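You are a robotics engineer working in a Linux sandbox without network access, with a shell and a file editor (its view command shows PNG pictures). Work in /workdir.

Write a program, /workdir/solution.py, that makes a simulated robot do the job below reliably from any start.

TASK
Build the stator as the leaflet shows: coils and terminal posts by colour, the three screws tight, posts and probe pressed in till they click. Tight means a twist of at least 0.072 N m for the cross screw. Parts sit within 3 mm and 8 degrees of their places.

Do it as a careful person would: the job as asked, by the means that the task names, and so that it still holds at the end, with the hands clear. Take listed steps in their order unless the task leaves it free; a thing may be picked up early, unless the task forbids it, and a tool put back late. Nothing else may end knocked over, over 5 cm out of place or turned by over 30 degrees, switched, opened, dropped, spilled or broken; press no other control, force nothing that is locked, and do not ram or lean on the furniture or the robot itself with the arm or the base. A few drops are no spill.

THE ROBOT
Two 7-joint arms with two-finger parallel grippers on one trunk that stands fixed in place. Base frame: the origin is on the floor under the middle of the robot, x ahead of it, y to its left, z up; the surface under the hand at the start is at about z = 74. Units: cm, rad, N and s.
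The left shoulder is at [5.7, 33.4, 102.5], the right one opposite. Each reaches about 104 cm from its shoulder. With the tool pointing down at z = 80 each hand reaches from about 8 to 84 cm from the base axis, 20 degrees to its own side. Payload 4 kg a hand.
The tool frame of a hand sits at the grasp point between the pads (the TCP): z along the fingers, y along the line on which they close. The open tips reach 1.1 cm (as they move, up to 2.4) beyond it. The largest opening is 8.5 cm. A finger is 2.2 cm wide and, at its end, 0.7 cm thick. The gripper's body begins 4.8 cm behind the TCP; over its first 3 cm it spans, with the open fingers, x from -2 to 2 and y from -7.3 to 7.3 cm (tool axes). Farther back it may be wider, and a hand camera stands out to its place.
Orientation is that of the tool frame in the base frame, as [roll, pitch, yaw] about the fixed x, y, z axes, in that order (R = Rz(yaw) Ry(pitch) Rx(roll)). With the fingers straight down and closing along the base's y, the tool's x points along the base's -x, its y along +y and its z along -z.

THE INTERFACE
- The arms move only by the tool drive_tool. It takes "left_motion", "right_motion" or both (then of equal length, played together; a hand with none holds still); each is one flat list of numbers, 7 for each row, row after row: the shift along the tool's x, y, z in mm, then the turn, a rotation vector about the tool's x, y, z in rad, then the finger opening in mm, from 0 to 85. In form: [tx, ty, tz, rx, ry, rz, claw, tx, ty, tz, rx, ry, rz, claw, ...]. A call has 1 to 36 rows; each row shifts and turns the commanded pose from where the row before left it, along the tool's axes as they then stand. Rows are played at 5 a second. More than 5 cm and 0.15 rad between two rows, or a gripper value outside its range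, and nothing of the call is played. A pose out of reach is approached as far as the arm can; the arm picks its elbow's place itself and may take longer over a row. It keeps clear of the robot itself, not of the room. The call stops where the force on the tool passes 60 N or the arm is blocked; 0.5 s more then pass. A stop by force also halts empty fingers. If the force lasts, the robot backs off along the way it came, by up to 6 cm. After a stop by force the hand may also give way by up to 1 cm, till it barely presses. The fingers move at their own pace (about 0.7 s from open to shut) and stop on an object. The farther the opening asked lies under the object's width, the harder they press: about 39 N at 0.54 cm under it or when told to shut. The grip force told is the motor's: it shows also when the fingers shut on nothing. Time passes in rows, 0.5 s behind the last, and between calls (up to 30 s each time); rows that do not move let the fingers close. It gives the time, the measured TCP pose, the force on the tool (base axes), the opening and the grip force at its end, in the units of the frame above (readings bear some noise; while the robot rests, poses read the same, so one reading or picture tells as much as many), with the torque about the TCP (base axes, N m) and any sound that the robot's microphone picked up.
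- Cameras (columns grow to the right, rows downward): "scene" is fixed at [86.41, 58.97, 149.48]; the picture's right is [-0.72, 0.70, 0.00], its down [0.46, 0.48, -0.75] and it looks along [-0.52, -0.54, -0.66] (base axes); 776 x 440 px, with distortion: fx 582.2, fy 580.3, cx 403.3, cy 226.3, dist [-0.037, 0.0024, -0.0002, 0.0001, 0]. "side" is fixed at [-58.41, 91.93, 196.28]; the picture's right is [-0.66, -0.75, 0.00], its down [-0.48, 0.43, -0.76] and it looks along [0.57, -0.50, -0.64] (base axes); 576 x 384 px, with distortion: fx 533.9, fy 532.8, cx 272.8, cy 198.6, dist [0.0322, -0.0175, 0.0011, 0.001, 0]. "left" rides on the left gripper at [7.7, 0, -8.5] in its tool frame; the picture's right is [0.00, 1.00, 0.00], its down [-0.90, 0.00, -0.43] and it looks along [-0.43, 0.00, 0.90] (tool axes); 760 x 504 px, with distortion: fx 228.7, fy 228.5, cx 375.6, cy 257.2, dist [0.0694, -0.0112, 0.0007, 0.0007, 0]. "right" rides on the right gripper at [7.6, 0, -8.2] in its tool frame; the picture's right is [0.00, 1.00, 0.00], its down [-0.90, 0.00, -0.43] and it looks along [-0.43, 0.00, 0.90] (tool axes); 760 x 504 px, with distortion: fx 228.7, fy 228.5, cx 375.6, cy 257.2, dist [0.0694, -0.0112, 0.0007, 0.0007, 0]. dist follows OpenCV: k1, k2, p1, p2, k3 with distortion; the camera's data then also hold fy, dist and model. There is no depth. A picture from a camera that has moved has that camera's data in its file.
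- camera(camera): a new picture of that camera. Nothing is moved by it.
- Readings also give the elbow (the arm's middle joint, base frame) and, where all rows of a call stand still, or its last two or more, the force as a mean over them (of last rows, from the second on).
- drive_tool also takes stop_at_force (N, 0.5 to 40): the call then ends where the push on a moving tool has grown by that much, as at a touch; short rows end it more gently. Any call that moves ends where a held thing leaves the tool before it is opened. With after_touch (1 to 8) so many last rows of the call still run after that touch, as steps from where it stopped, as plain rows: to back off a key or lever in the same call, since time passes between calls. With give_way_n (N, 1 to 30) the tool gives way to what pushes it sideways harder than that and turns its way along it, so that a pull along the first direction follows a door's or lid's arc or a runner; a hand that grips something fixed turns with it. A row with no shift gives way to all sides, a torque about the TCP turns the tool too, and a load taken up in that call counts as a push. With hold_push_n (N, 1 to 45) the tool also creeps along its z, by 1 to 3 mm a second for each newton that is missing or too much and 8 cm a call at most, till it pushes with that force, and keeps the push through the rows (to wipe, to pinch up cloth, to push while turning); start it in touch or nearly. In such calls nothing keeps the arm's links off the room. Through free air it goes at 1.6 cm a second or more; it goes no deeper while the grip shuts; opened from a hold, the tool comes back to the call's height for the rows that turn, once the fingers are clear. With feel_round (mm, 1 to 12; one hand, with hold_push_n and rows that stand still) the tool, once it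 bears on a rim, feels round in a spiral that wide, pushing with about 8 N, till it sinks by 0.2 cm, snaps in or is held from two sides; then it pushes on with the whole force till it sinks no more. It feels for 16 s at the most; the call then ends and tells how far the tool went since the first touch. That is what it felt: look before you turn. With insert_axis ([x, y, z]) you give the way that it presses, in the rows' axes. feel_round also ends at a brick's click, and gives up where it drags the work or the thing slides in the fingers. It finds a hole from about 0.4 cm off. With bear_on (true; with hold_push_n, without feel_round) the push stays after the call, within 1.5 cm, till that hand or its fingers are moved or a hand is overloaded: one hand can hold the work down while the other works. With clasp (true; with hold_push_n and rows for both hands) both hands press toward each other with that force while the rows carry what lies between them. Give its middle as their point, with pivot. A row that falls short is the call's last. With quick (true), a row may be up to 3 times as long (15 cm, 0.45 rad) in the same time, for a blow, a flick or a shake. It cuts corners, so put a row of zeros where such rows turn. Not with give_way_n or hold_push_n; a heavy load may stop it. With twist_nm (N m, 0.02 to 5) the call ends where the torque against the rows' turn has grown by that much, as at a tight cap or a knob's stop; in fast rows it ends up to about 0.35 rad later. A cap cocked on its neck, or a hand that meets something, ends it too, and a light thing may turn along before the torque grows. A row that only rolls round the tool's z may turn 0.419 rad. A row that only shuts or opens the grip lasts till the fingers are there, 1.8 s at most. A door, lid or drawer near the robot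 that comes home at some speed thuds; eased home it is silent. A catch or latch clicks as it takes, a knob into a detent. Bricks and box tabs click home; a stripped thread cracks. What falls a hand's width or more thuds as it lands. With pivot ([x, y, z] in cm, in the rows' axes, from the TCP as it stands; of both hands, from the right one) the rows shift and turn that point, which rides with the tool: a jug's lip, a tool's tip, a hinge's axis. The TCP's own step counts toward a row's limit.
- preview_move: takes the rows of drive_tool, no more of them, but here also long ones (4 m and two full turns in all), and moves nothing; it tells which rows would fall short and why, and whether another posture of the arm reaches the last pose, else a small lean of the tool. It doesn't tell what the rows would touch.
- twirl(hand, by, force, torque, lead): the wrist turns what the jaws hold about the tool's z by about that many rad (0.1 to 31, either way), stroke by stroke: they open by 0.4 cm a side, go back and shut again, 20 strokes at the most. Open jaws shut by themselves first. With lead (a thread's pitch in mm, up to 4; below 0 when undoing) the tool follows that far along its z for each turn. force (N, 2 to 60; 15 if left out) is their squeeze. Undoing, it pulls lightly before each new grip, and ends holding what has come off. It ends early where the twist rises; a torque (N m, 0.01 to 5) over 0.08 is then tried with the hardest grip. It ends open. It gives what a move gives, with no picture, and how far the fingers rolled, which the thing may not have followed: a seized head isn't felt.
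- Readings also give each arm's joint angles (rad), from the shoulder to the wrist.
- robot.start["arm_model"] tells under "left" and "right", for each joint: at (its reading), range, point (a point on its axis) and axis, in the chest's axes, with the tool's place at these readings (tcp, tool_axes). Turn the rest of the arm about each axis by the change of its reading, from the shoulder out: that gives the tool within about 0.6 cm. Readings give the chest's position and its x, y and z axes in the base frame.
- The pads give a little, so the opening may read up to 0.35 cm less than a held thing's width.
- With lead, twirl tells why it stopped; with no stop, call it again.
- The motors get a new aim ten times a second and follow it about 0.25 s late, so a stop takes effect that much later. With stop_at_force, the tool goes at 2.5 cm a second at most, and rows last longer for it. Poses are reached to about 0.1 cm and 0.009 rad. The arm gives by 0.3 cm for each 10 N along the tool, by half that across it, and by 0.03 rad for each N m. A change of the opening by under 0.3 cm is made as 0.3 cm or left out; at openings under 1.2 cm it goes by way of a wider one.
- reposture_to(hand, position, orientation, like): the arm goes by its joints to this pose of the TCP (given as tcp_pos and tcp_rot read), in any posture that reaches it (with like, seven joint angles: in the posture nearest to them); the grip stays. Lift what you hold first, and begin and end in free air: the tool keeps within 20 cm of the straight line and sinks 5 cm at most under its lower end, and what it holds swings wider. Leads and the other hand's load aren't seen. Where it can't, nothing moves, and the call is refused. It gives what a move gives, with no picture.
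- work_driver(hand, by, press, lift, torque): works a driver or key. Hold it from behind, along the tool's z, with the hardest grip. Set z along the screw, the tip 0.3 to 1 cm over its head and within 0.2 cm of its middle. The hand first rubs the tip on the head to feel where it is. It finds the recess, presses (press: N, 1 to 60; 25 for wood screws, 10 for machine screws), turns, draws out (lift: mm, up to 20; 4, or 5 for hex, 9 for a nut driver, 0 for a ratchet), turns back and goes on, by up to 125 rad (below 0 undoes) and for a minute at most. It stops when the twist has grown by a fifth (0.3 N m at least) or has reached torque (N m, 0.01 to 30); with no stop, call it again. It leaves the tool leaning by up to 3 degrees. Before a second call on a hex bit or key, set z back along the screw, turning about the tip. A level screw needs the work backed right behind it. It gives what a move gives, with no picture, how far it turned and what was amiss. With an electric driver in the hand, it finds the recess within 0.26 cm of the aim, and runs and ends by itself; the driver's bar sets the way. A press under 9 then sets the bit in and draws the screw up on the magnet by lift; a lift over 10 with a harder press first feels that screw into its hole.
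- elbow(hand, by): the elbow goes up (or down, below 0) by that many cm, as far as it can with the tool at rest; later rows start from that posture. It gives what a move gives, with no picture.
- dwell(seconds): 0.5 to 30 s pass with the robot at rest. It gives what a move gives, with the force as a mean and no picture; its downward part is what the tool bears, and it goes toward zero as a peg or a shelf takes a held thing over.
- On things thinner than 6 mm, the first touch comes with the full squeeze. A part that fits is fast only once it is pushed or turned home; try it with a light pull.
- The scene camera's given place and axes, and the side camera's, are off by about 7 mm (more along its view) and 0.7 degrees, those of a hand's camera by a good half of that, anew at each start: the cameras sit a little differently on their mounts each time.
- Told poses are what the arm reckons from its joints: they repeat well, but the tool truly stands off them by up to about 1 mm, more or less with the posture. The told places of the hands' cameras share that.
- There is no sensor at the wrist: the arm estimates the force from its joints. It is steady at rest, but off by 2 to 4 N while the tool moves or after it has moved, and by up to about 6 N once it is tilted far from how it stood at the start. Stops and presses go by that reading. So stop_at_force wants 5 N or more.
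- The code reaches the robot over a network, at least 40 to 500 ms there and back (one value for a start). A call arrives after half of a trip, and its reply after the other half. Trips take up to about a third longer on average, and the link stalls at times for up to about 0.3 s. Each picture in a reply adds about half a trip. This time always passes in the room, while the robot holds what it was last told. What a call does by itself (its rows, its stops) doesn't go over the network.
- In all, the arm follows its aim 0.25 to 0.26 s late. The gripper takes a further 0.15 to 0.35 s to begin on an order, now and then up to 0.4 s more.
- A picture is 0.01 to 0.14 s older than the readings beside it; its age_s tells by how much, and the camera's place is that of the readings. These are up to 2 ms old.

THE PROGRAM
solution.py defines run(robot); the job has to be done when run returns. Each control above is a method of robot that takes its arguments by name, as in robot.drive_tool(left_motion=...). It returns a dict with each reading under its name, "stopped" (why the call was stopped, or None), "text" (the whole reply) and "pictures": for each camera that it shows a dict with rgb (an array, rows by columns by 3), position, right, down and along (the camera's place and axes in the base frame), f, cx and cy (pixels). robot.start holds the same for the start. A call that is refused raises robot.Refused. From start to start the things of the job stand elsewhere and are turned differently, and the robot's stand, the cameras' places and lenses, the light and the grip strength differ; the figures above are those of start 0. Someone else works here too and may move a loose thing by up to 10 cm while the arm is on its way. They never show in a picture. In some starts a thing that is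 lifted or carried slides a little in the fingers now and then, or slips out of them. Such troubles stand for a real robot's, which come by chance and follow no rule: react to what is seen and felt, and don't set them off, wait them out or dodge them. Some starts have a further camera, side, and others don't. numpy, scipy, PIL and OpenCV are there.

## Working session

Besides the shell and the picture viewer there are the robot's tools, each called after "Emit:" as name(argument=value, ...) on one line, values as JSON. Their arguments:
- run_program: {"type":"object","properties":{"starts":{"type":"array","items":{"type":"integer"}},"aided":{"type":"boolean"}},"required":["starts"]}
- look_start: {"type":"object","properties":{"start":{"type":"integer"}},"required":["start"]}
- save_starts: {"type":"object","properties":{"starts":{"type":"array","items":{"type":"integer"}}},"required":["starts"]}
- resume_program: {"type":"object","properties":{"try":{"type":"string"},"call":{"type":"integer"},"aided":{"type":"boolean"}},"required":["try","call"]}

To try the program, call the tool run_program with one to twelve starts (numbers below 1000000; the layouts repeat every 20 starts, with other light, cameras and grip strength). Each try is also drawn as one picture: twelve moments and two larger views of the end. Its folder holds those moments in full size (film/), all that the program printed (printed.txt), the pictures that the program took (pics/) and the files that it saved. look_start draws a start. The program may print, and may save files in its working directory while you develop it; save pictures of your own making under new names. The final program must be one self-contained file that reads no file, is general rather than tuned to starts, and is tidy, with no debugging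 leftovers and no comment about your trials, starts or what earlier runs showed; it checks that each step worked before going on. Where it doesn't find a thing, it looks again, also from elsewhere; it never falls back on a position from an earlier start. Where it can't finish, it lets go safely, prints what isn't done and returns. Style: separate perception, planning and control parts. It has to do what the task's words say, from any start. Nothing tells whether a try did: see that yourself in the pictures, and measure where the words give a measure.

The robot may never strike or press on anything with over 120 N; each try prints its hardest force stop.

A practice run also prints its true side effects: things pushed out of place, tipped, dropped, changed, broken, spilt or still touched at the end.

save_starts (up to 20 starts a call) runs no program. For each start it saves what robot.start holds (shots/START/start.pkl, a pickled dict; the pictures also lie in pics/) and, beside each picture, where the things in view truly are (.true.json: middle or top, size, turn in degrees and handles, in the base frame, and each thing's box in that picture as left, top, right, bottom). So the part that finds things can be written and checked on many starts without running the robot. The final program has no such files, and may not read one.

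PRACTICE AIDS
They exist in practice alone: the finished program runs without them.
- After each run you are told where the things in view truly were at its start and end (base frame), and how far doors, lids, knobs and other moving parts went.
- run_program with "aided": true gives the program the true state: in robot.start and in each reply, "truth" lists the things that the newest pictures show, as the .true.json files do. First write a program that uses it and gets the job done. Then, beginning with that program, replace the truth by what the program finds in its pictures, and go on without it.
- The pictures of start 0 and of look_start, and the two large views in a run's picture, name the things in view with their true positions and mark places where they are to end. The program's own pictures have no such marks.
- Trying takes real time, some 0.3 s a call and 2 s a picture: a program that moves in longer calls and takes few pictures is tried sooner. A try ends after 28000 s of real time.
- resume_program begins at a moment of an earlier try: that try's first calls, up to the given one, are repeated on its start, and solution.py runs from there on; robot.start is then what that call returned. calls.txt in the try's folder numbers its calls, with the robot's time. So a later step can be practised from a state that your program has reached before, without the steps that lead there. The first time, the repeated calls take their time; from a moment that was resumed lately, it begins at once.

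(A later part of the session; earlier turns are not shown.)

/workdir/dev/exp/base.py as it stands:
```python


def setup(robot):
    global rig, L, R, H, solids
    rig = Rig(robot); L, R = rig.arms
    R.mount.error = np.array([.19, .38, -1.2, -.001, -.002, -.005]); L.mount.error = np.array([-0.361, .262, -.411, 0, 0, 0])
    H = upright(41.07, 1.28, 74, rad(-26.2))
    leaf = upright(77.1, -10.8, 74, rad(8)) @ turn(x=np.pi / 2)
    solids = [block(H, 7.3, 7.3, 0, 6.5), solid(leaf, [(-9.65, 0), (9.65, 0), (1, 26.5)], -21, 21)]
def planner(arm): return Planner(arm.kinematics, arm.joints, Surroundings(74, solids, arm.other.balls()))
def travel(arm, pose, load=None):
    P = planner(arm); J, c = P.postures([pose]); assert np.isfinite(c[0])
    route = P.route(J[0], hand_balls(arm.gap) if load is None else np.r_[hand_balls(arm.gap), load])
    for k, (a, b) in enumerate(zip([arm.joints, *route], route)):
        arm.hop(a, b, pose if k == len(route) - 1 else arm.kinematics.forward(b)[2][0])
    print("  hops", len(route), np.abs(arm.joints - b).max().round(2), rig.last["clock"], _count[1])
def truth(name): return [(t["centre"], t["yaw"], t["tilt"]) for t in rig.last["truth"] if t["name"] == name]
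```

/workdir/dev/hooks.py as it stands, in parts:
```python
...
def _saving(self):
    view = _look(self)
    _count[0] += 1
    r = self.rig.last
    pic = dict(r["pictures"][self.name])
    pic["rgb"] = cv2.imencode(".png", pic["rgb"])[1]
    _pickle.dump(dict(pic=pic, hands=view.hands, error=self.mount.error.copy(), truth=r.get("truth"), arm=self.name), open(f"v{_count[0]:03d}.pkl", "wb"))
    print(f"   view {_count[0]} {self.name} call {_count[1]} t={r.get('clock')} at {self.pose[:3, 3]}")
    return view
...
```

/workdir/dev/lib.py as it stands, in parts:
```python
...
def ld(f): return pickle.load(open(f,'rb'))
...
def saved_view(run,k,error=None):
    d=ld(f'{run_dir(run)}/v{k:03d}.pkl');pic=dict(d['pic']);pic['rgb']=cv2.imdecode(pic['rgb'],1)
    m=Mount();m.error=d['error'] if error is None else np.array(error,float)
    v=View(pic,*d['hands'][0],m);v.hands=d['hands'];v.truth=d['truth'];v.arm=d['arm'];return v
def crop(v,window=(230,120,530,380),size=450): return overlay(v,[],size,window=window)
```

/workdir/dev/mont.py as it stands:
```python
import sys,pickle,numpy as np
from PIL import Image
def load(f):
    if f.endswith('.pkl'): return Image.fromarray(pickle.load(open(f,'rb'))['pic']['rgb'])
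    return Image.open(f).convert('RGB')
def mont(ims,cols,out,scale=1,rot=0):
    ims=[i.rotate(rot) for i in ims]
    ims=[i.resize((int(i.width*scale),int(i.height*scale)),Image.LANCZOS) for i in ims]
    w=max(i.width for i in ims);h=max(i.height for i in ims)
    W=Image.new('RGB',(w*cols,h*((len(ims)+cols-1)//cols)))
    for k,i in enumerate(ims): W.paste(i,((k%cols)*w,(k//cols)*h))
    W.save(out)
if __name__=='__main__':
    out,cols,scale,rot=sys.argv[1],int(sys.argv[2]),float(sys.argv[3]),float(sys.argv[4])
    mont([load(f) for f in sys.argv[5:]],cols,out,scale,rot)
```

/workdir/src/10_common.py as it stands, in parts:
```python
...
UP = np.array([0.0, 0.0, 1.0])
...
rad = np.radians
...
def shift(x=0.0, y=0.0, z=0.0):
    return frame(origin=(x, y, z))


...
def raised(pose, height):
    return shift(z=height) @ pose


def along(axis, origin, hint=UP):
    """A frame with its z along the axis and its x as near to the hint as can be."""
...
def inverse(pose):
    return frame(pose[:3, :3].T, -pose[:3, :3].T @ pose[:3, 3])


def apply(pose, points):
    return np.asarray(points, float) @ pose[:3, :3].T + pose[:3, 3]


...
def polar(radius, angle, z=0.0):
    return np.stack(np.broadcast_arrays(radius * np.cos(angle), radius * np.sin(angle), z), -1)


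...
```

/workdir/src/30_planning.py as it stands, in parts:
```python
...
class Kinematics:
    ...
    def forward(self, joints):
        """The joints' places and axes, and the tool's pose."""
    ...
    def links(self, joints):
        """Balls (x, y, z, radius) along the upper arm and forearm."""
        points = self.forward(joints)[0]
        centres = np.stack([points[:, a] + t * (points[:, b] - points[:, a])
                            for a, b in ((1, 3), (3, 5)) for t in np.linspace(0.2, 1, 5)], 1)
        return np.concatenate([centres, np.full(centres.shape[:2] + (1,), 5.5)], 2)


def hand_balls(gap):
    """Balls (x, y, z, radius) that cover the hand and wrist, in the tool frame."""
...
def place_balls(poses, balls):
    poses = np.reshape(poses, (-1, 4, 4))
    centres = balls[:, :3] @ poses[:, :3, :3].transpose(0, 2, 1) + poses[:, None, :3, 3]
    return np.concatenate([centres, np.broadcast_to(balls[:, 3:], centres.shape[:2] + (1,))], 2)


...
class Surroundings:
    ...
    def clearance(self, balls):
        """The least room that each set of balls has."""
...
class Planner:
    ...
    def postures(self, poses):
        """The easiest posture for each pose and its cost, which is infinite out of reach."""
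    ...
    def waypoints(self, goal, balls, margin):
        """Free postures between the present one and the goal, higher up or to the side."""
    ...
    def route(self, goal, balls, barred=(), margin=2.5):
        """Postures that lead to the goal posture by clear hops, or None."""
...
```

```bash
cd /workdir; sed -i 's/truth=r.get("truth"), arm=self.name)/truth=r.get("truth"), arm=self.name, joints=[a.joints for a in self.rig.arms])/' dev/hooks.py; cat > dev/t4.py <<'E'
from lib import *
st=ld('/workdir/shots/0/start.pkl')
class Rb: start=st
exec(open('/workdir/dev/exp/base.py').read());setup(Rb)
v=saved_view(15,6)
R.joints=planner(R).postures([v.tool])[0][0];R.pose=v.tool;R.gap=3.09
L.pose=raised(saved_view(15,1).tool,12)@shift(y=10);L.joints=planner(L).postures([L.pose])[0][0];L.gap=1.6;print(L.pose[:3,3])
D = along(-polar(1, rad(-16)), np.array([35.6, -41.2, 83.5]) + polar(10.2, rad(-16)));held=inverse(R.pose)@D
load = np.c_[apply(held, np.linspace(0, 20, 11)[:, None] * UP), np.full(11, 1.7)]
give = along(polar(1, rad(80)), (38, -17, 93))
P=planner(R);J,c=P.postures([give]);print(R.joints,J,c);B=np.r_[hand_balls(3.1),load]
q=np.linspace(R.joints,J[0],12);T=R.kinematics.forward(q)[2]
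print(np.c_[T[:,:3,3],T[:,:3,2],P.surroundings.clearance(place_balls(T,B)),P.surroundings.clearance(R.kinematics.links(q))])
print(len(P.waypoints(J[0],B,2.5)));t=time.time();print(P.route(J[0],B),time.time()-t)
E
cd dev; python t4.py;  cat > /tmp/v.py <<'E'
import sys;sys.path.insert(0,'/workdir/dev')
from lib import *
mont([crop(saved_view(15,k),(150,0,610,420),600) for k in range(2,7)],3,'/workdir/tmp/a.png')
E
python /tmp/v.py
```

```text
[ 39.987   5.668 102.194]
[-0.784  0.369 -0.637  2.305  0.405  0.574  2.699] [[-0.547  1.041 -0.059  2.291  1.899 -1.46   0.162]] [0.392]
[[ 32.904 -40.434  84.63   -0.002   0.001  -1.      7.8    29.58 ]
 [ 37.694 -41.462  83.104   0.135   0.004  -0.991   5.42   29.009]
 [ 42.073 -41.349  82.007   0.262   0.04   -0.964   3.791  29.713]
 [ 45.794 -40.091  81.303   0.37    0.11   -0.922   3.     30.184]
 [ 48.62  -37.785  80.981   0.454   0.21   -0.866   3.098  28.28 ]
 [ 50.354 -34.631  81.06    0.506   0.335  -0.795   4.106  26.16 ]
 [ 50.863 -30.917  81.593   0.523   0.474  -0.708   3.406  24.011]
 [ 50.116 -27.001  82.65    0.504   0.617  -0.604   1.693  21.852]
 [ 48.193 -23.279  84.299   0.45    0.752  -0.482   0.44   19.703]
 [ 45.301 -20.147  86.589   0.37    0.865  -0.339   0.156  17.582]
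 [ 41.765 -17.963  89.515   0.274   0.945  -0.178   1.325  15.507]
 [ 38.    -17.     93.      0.174   0.985   0.      4.296  13.494]]
26
None 0.15157341957092285
```

View /workdir/tmp/a.png

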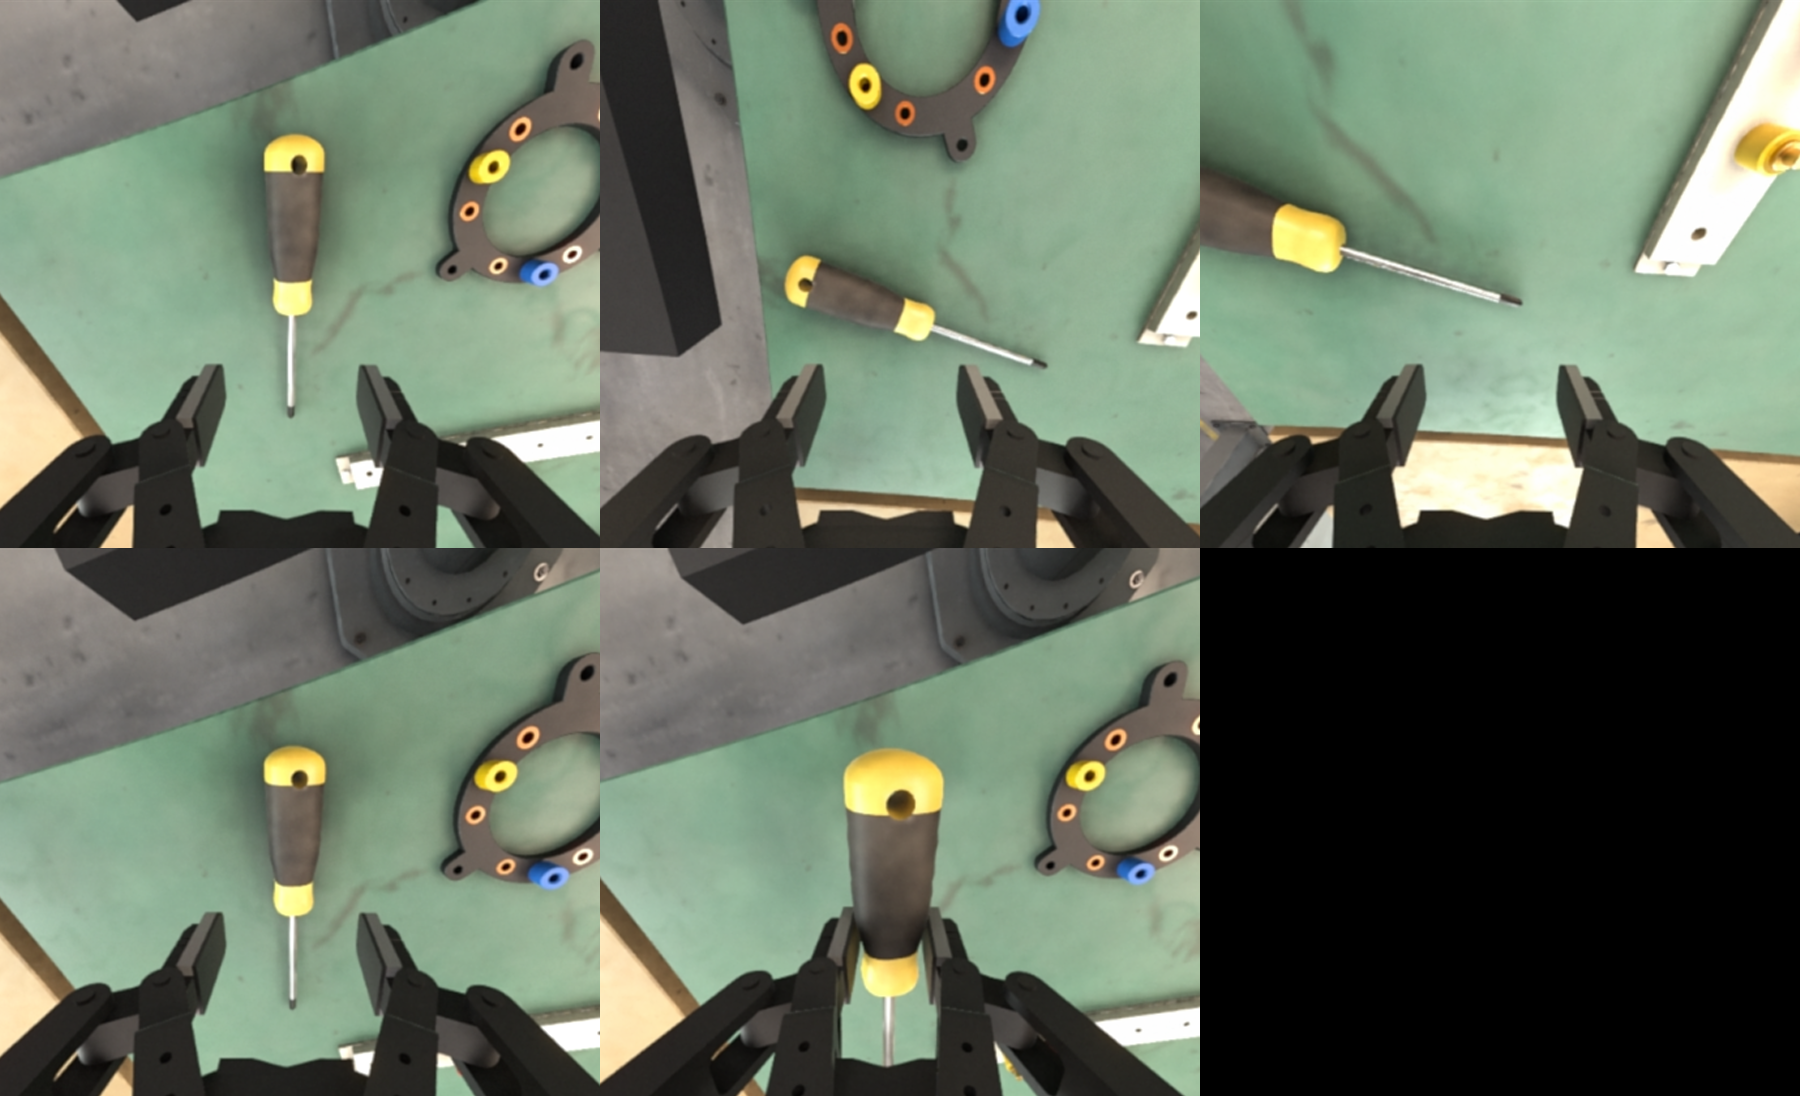

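```bash
cd /workdir; ls; ls src dev dev/exp runs; wc -l src/*; nproc; free -g
```

```text
dev
pics
runs
shots
solution.py
src
start0
tmp
dev:
base0.py
build.py
cam0.py
exp
hooks.py
lib.py
meas.py
meas2.py
mont.py
summ.py
t1.py
t2.py
t3.py
t4.py
t5.py
t6.py

dev/exp:
base.py
e1.py
e2.py
e3.py

runs:
004_start0
005_start0
006_start0
007_start0
008_start0
009_start0
010_start0
011_start0
012_start0
013_start0
014_start0
015_start0

src:
10_common.py
20_views.py
22_shapes.py
30_planning.py
40_control.py
  170 src/10_common.py
  331 src/20_views.py
  174 src/22_shapes.py
  232 src/30_planning.py
   89 src/40_control.py
  996 total
2
               total        used        free      shared  buff/cache   available
Mem:               3           0           3           0           0           3
Swap:              0           0           0
```

```bash
cd /workdir; cat src/10_common.py src/20_views.py
```

```text
"""Builds the stator of the leaflet: six coils, the ring, three screws, three posts and the probe.

Units are cm, rad, N and s. Poses are 4 x 4 matrices, in the base frame unless said otherwise.
The file has five parts: geometry, perception, planning, control and the job.
"""
import heapq
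import itertools
import re
from dataclasses import dataclass

import cv2
import numpy as np
from scipy.spatial.transform import Rotation

# ======================================================================================
# Geometry: poses, and the shapes of the hand and the parts
# ======================================================================================

UP = np.array([0.0, 0.0, 1.0])
DOWN = np.diag([-1.0, 1.0, -1.0])
rad = np.radians


def frame(axes=np.eye(3), origin=(0, 0, 0)):
    pose = np.eye(4)
    pose[:3, :3] = axes
    pose[:3, 3] = origin
    return pose


def shift(x=0.0, y=0.0, z=0.0):
    return frame(origin=(x, y, z))


def turn(x=0.0, y=0.0, z=0.0):
    return frame(cv2.Rodrigues(np.array([x, y, z], float))[0])


def step(six):
    """The pose of a shift and a rotation vector."""
    return shift(*six[:3]) @ turn(*six[3:])


def upright(x, y, z, yaw=0.0):
    return shift(x, y, z) @ turn(z=yaw)


def raised(pose, height):
    return shift(z=height) @ pose


def along(axis, origin, hint=UP):
    """A frame with its z along the axis and its x as near to the hint as can be."""
    z = unit(axis)
    if abs(z @ unit(hint)) > 0.999:
        hint = np.roll(hint, 1)
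    y = unit(np.cross(z, hint))
    return frame(np.c_[np.cross(y, z), y, z], origin)


def inverse(pose):
    return frame(pose[:3, :3].T, -pose[:3, :3].T @ pose[:3, 3])


def apply(pose, points):
    return np.asarray(points, float) @ pose[:3, :3].T + pose[:3, 3]


def unit(vectors):
    vectors = np.asarray(vectors, float)
    return vectors / np.maximum(np.linalg.norm(vectors, axis=-1, keepdims=True), 1e-9)


def polar(radius, angle, z=0.0):
    return np.stack(np.broadcast_arrays(radius * np.cos(angle), radius * np.sin(angle), z), -1)


def wrap(angle):
    return (angle + np.pi) % (2 * np.pi) - np.pi


def yaw_of(pose):
    return np.arctan2(pose[1, 0], pose[0, 0])


def distance(a, b):
    """Level distance between points."""
    return np.linalg.norm(np.asarray(a, float)[..., :2] - np.asarray(b, float)[..., :2], axis=-1)


def angle_between(a, b):
    return np.arccos(np.clip(unit(a) @ unit(b), -1, 1))


def rotation_between(a, b):
    """The rotation vector from pose a to pose b, in the axes of a."""
    return Rotation.from_matrix(a[:3, :3].T @ b[:3, :3]).as_rotvec()


def apart(a, b):
    """Distance and angle between two poses."""
    return np.linalg.norm(a[:3, 3] - b[:3, 3]), np.linalg.norm(rotation_between(a, b))


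def between(a, b, count):
    """Evenly spaced poses after a, up to b."""
    rotation = rotation_between(a, b)
    return [shift(*(t * (b[:3, 3] - a[:3, 3]))) @ a @ turn(*(t * rotation))
            for t in np.arange(1, count + 1) / count]


PAD_HALF_WIDTH, PAD_THICKNESS, PAD_LENGTH, WIDEST = 1.1, 0.72, 3.75, 8.5


def fingertip(gap):
    """How far the tips reach beyond the TCP at an opening."""
    return 2.42 + 0.869 * (np.sqrt(5.715 ** 2 - (gap / 2 - 0.364) ** 2) - 5.703)


# The housing's frame lies on the bench under the stator's axis, with the probe's pillar on x.
# Seated coils share that axis; the seated ring shares the frame, lifted onto the pillars.
PLATE_HALF, PLATE_TOP, RIM_TOP, PILLAR_TOP = 7.3, 1.2, 3.86, 6.5
POCKETS = {"red": rad([0, 180]), "yellow": rad([60, 240]), "blue": rad([120, 300])}
EARS, EAR_CIRCLE = rad([35, 145, 270]), 6.1
SOCKETS = {"blue": rad(90), "red": rad(210), "yellow": rad(330)}
SOCKET_CIRCLE, SOCKET_TOP = 4.4, 1.87
PROBE_HOLE = np.array([6.3, 0.0, 5.45])
RING_INNER, RING_OUTER, RING_TOP = 3.51, 5.21, 0.8
COIL_INNER, COIL_OUTER, COIL_TOP, PIN_CIRCLE, PIN_TOP = 2.04, 4.63, 5.17, 4.3, 6.2
COIL_MIDDLE = np.array([3.3, 0.0, 3.0])
RACK_HALF, RACK_TOP, RACK_PITCH = np.array([12.2, 1.7]), 1.3, 3.6
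LEAFLET_SIZE = np.array([42.0, 19.3, 26.5])


@dataclass(frozen=True)
class Peg:
    """A turned part. Its frame has the origin at the tip and z towards the head.

    A section is (from, to, radius, material).
    """
    name: str
    sections: tuple
    lean: float = 0.0

    @property
    def length(self):
        return self.sections[-1][1]

    @property
    def radius(self):
        return max(section[2] for section in self.sections)

    @property
    def shoulder(self):
        return self.sections[0][1]

    @property
    def middle(self):
        return np.array([0.0, 0.0, self.length / 2])


SCREW = Peg("screw", ((0, 1.6, 0.21, "steel"), (1.6, 2.0, 0.43, "steel")), lean=rad(9))
PROBE = Peg("probe", ((0, 2.4, 0.28, "steel"), (2.4, 3.0, 0.7, "steel"), (3.0, 5.4, 0.62, "green")))
POSTS = {colour: Peg(colour + " post", ((0, 0.9, 0.25, "brass"), (0.9, 2.5, 0.7, colour),
                                        (2.5, 2.75, 0.45, "brass"), (2.75, 3.4, 0.25, "brass")))
         for colour in SOCKETS}


class Setback(Exception):
    """A step didn't work; it may be tried again."""


# ======================================================================================
# Perception: pictures, coarse search by colour, fine fit to edges
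# ======================================================================================

CONTRASTS = {"red": (1, -0.7, -0.3), "yellow": (0.6, 0.4, -1), "brass": (0.6, 0.4, -1),
             "blue": (-0.7, -0.3, 1), "green": (-0.7, 1, -0.3), "copper": (1, -0.2, -0.6),
             "pale": (0.35, 0.35, 0.35), "dark": (-0.35, -0.35, -0.35), "grey": (0.6, -1.3, 0.6),
             "steel": (0, 0, 0)}


def ramp(values, zero, one):
    return np.clip((values - zero) / (one - zero), 0, 1)


def hand_boxes(gap):
    """Boxes (low corner, high corner) that hide things from a camera, in the tool frame."""
    tip, half = fingertip(gap), gap / 2
    finger = [((-1.1, half + 0.03, tip - PAD_LENGTH), (1.1, half + 0.67, tip - 0.35)),
              ((-0.7, half + 0.03, tip - 1), (0.7, half + 0.67, tip - 0.03)),
              ((-1.5, half + 0.1, tip - 6), (1.5, half + 2.3, tip - 3.3)),
              ((-2.0, half + 0.1, -9), (2.0, 7.4, tip - 4.9))]
    mirrored = [((a[0], -b[1], a[2]), (b[0], -a[1], b[2])) for a, b in finger]
    return np.array(finger + mirrored + [((-3.8, -4.3, -16), (2.6, 4.3, -4.7))])


class Mount:
    """Where a hand's camera sits on the tool as told, and by how much that is off."""

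    def __init__(self):
        self.readings, self.error = [], np.zeros(6)

    def tool_for(self, camera, tool):
        """The tool's pose by way of the camera's, which is told more finely."""
        self.readings.append(inverse(tool) @ camera)
        mean = np.mean(self.readings, 0)
        return camera @ inverse(frame(Rotation.from_matrix(mean[:3, :3]).as_matrix(), mean[:3, 3]))


class View:
    """A picture from a hand's camera, with the means to relate it to the room."""

    def __init__(self, picture, tool, gap, mount):
        axes = np.c_[picture["right"], picture["down"], picture["along"]]
        self.told = frame(Rotation.from_matrix(axes).as_matrix(), picture["position"])
        self.tool, self.gap, self.mount = mount.tool_for(self.told, tool), gap, mount
        self.hands = [(self.tool, gap)]
        self.image = brightened(picture["rgb"])
        self.size = np.array(self.image.shape[1::-1])
        self.focal = np.array([picture["f"], picture.get("fy", picture["f"])])
        self.centre = np.array([picture["cx"], picture["cy"]])
        self.distortion = np.array(picture.get("dist", np.zeros(5)), float)
        self.maps = {}

    @property
    def camera(self):
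        return self.told @ step(self.mount.error)

    @property
    def eye(self):
        return self.camera[:3, 3]

    def pixels(self, local):
        """Where points given in the camera's frame show; far off if they don't."""
        depth = np.maximum(local[..., 2], 1e-3)
        x, y = local[..., 0] / depth, local[..., 1] / depth
        k1, k2, p1, p2, k3 = self.distortion
        squared = np.minimum(x * x + y * y, 4.0)
        scale = 1 + squared * (k1 + squared * (k2 + squared * k3))
        bent = np.stack([x * scale + 2 * p1 * x * y + p2 * (squared + 2 * x * x),
                         y * scale + 2 * p2 * x * y + p1 * (squared + 2 * y * y)], -1)
        return bent * self.focal + self.centre

    def project(self, points):
        return self.pixels(apply(inverse(self.camera), points))

    def rays(self, pixels):
        pixels = np.asarray(pixels, float)
        local = np.ones(pixels.shape[:-1] + (3,))
        local[..., :2] = (pixels - self.centre) / self.focal
        for _ in range(6):
            local[..., :2] += 0.85 * (pixels - self.pixels(local)) / self.focal
        return local @ self.camera[:3, :3].T

    def on_plane(self, pixels, height):
        rays = self.rays(pixels)
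        return self.eye + rays * ((height - self.eye[2]) / np.minimum(rays[..., 2], -1e-3))[..., None]

    def sees(self, points, slack=0.0):
        """Which points lie in the picture with no hand in front of them."""
        pixels = self.project(points)
        seen = ((pixels > 3) & (pixels < self.size - 4)).all(-1)
        for tool, gap in self.hands:
            eye = apply(inverse(tool), self.eye)
            ways = apply(inverse(tool), points) - eye
            ways[np.abs(ways) < 1e-9] = 1e-9
            for low, high in hand_boxes(gap):
                a, b = (low - slack - eye) / ways, (high + slack - eye) / ways
                enter, leave = np.minimum(a, b).max(-1), np.maximum(a, b).min(-1)
                seen &= ~((enter < leave) & (enter < 1) & (leave > 0))
        return seen

    @property
    def clear(self):
        """Which pixels look past the hands."""
        if "clear" not in self.maps:
            grid = np.stack(np.meshgrid(*(np.arange(1.5, n, 4) for n in self.size)), -1)
            seen = self.sees(self.eye + 60 * self.rays(grid), 0.08).astype(np.uint8)
            self.maps["clear"] = cv2.resize(seen, tuple(self.size), interpolation=cv2.INTER_NEAREST) > 0
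        return self.maps["clear"]

    def material(self, name):
        """How much each pixel looks like a material, from 0 to 1; "not ..." is the opposite."""
        if name.startswith("not "):
            return 1 - self.material(name[4:])
        if name not in self.maps:
            self.maps.update(material_maps(self.image))
        return self.maps[name]

    def sample(self, image, pixels, method=cv2.INTER_LINEAR):
        flat = np.clip(pixels, -10, 5000).astype(np.float32).reshape(-1, 2)
        padded = np.resize(flat, (-(-len(flat) // 256), 256, 2))
        values = cv2.remap(image, padded, None, method, borderMode=cv2.BORDER_REPLICATE)
        return values.reshape((-1,) + image.shape[2:])[:len(flat)].reshape(pixels.shape[:-1] + image.shape[2:])


def greenness(image):
    return 1 - (image[..., 0] + image[..., 2]) / (2 * image[..., 1] + 1)


def brightened(rgb):
    """The picture, smoothed, and made brighter if the bench looks dim."""
    image = cv2.GaussianBlur(rgb.astype(np.float32), (0, 0), 0.5)
    pixels = image[::6, ::6].reshape(-1, 3)
    bench = pixels[(np.abs(greenness(pixels) - 0.2) < 0.1) & (pixels.argmax(1) == 1), 1]
    return image * float(np.clip(175 / np.median(bench), 1, 1.5)) if len(bench) > 500 else image


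def material_maps(image):
    hue, saturation, value = cv2.split(cv2.cvtColor(image, cv2.COLOR_RGB2HSV))
    green = greenness(image)

    def hued(middle, half):
        return ramp(np.abs((hue - middle + 180) % 360 - 180), half + 8, half) * ramp(value, 35, 65)

    vivid = ramp(saturation, 0.25, 0.42)
    bench = (ramp(np.abs(hue - 135), 60, 45) * ramp(green, 0.06, 0.12) * ramp(green, 0.42, 0.34)
             * ramp(value, 50, 80))
    grey = ramp(saturation, 0.3, 0.18) * ramp(green, 0.12, 0.06)
    return {"red": hued(358, 10) * vivid, "yellow": hued(52, 9) * vivid, "blue": hued(214, 14) * vivid,
            "green": hued(130, 16) * ramp(green, 0.32, 0.42), "copper": hued(22, 11) * vivid,
            "brass": hued(46, 14) * ramp(saturation, 0.15, 0.35), "bench": bench, "grey": grey,
            "pale": ramp(value, 160, 205) * grey, "dark": ramp(value, 150, 115) * (1 - bench),
            "steel": ramp(saturation, 0.3, 0.2) * ramp(green, 0.15, 0.08)}


@dataclass
class Pattern:
    """Groups of points on a part with the material that shows there; a search starts at the anchors."""
    anchor: str
    anchors: np.ndarray
    marks: list
    yaws: int = 36


def agreement(view, pattern, places, floor):
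    """How well a pattern fits at each place (x, y, yaw) on a floor, from 0 to 1."""
    cos, sin = np.cos(places[:, 2:]), np.sin(places[:, 2:])
    clear = view.clear.astype(np.float32)
    logs = []
    for material, points in pattern.marks:
        x, y, z = np.transpose(points)
        pixels = view.project(np.stack(np.broadcast_arrays(
            places[:, :1] + cos * x - sin * y, places[:, 1:2] + sin * x + cos * y, floor + z), -1))
        seen = view.sample(clear, pixels)
        values = view.sample(view.material(material), pixels)
        logs.append(np.log(0.04 + 0.96 * (seen * values + (1 - seen) * 0.3).mean(1)))
    return np.exp(np.mean(logs, 0))


def climb(view, pattern, place, floor, stride=0.4):
    """The best place near a given one, with its agreement."""
    moves = np.array(list(itertools.product((0, -1, 1), repeat=3)), float)
    moves[:, 2] /= max(np.abs(points[:, :2]).max() for _, points in pattern.marks)
    while True:
        places = place + stride * moves
        scores = agreement(view, pattern, places, floor)
        best = np.argmax(scores)
        if scores[best] > scores[0] + 1e-3:
            place = places[best]
        elif stride > 0.06:
            stride /= 2
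        else:
            return scores[0], place


def search(view, pattern, floor, allowed, most=1):
    """The best places of a pattern in a view, as (agreement, pose), best first."""
    rows, columns = np.nonzero((view.material(pattern.anchor) > 0.5) & view.clear)
    spots = view.on_plane(np.c_[columns, rows], floor + pattern.anchors[0, 2])
    spots = spots[allowed(spots)]
    if not len(spots):
        return []
    for cell in (0.35, 0.5, 0.7, 1.0, 1.4, 2.0, 2.8):
        _, groups, counts = np.unique(np.floor(spots[:, :2] / cell), axis=0, return_inverse=True,
                                      return_counts=True)
        if len(counts) * len(pattern.anchors) <= 350:
            break
    spots = np.c_[[np.bincount(groups.ravel(), spots[:, k]) / counts for k in (0, 1)]].T
    yaws = np.arange(pattern.yaws) * 2 * np.pi / pattern.yaws
    places = np.concatenate([np.c_[spots - apply(turn(z=yaw), anchor)[:2], np.full(len(spots), yaw)]
                             for yaw in yaws for anchor in pattern.anchors])
    scores = agreement(view, pattern, places, floor)
    size = max(np.abs(points[:, :2]).max() for _, points in pattern.marks)
    climbed = []
    for _ in range(4 + 3 * most):
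        best = np.argmax(scores)
        if scores[best] < 0.15:
            break
        climbed.append(climb(view, pattern, places[best], floor))
        scores[(distance(places, places[best]) < size / 3)
               & (np.abs(wrap(places[:, 2] - places[best, 2])) < 0.6)] = 0
    found = []
    for score, (x, y, yaw) in sorted(climbed, key=lambda pair: -pair[0]):
        if all(distance((x, y), pose[:3, 3]) > 0.7 * size for _, pose in found):
            found.append((score, upright(x, y, floor, yaw)))
    return found[:most]


@dataclass
class Edges:
    """Points on edges. Seen along its tangent, each has its material on the left."""
    points: np.ndarray
    tangents: np.ndarray
    contrasts: np.ndarray

    def __getitem__(self, chosen):
        return Edges(self.points[chosen], self.tangents[chosen], self.contrasts[chosen])


def joined(edges):
    return Edges(*(np.concatenate([getattr(part, name) for part in edges])
                   for name in ("points", "tangents", "contrasts")))


def arc(material, centre, radius, count, first=0.0, last=2 * np.pi):
    angles = first + (np.arange(count) + 0.5) / count * (last - first)
    return Edges(centre + polar(radius, angles), polar(np.sign(last - first), angles + np.pi / 2),
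                 np.tile(CONTRASTS[material], (count, 1)))


def line(material, first, last, count):
    first, last = np.asarray(first, float), np.asarray(last, float)
    return Edges(first + (np.arange(count)[:, None] + 0.5) / count * (last - first),
                 np.tile(unit(last - first), (count, 1)), np.tile(CONTRASTS[material], (count, 1)))


def find_edges(view, pixels, normals, contrasts, reach):
    """How far along each normal the likeliest edge lies, in pixels, and how sure that is."""
    offsets = np.arange(-reach - 1, reach + 1.01, 0.5)
    profiles = view.sample(view.image, pixels[:, None] + offsets[:, None] * normals[:, None], cv2.INTER_CUBIC)
    drops = profiles[:, :-2] - profiles[:, 2:]
    response = np.where(contrasts.any(1)[:, None], (drops * contrasts[:, None]).sum(2),
                        0.6 * np.linalg.norm(drops, axis=2))
    middle, offsets = response[:, 1:-1], offsets[2:-2]
    peaks = np.maximum(middle, 0) * (middle >= response[:, :-2]) * (middle >= response[:, 2:])
    best = np.argmax(peaks * np.exp(-0.5 * (offsets / reach) ** 2), 1)
    rows = np.arange(len(best))
    before, at, after = (response[rows, best + k] for k in range(3))
    fraction = np.clip(0.5 * (before - after) / np.minimum(before - 2 * at + after, -1e-6), -1, 1)
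    return offsets[best] + 0.5 * fraction, ramp(peaks[rows, best], 3, 16)


def refine(sightings, spreads, reaches):
    """Finds the numbers that lay outlines onto the edges in pictures.

    A sighting is (view, outline, placing, hidden): placing maps the numbers to the outline's pose in the
    camera's frame, and hidden says whether hands can hide it. Spreads tell how far from zero the numbers
    may be. Gives the numbers, the share of edge points that then fit, and how sure each number is.
    """
    spreads = np.asarray(spreads, float)
    free = np.flatnonzero(spreads)
    numbers, share, sureness = np.zeros(len(spreads)), 0.0, spreads.copy()
    for reach in reaches:
        slopes, offsets, weights = [], [], []
        for view, outline, placing, hidden in sightings:
            pose = placing(numbers)
            edges = outline(inverse(pose)[:3, 3])
            if hidden:
                edges = edges[view.sees(apply(view.camera @ pose, edges.points), 0.04)]
            if not len(edges.points):
                continue
            pixels = view.pixels(apply(pose, edges.points))
            tangents = unit(view.pixels(apply(pose, edges.points + 0.01 * edges.tangents)) - pixels)
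            normals = tangents[:, ::-1] * [-1, 1]
            nudged = [view.pixels(apply(placing(numbers + 1e-4 * np.eye(len(numbers))[k]), edges.points))
                      for k in free]
            slopes.append(((np.array(nudged) - pixels) * normals).sum(2).T / 1e-4)
            offset, weight = find_edges(view, pixels, normals, edges.contrasts, reach)
            offsets.append(offset)
            weights.append(weight)
        if sum(map(len, offsets)) < 6:
            return numbers, 0.0, spreads
        slopes, offsets, weights = map(np.concatenate, (slopes, offsets, weights))
        prior, change = np.diag((0.7 / spreads[free]) ** 2), np.zeros(len(free))
        for scale in np.geomspace(reach, 0.15 + 0.15 * reach, 8):
            robust = weights / (1 + ((offsets - slopes @ change) / scale) ** 2)
            system = slopes.T @ (slopes * robust[:, None]) + prior
            change = np.linalg.solve(system, slopes.T @ (robust * offsets) - prior @ numbers[free])
        numbers[free] += change
        share = np.mean(weights * (np.abs(offsets - slopes @ change) < 0.9))
        sureness[free] = 0.7 * np.sqrt(np.diag(np.linalg.inv(system)))
    return numbers, share, sureness


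@dataclass
class Fit:
    pose: np.ndarray
    share: float
    sureness: np.ndarray


def fit(views, outline, pose, spreads, reaches=(5, 3, 2, 1.5), pivot=None):
    """Moves a pose, along and about the pivot's axes, till its outline fits the views."""
    pivot = shift(*pose[:3, 3]) if pivot is None else pivot
    rest = inverse(pivot) @ pose
    sightings = [(view, outline, lambda six, lead=inverse(view.camera) @ pivot: lead @ step(six) @ rest, True)
                 for view in views]
    six, share, sureness = refine(sightings, spreads, reaches)
    return Fit(pivot @ step(six) @ rest, share, sureness)
```

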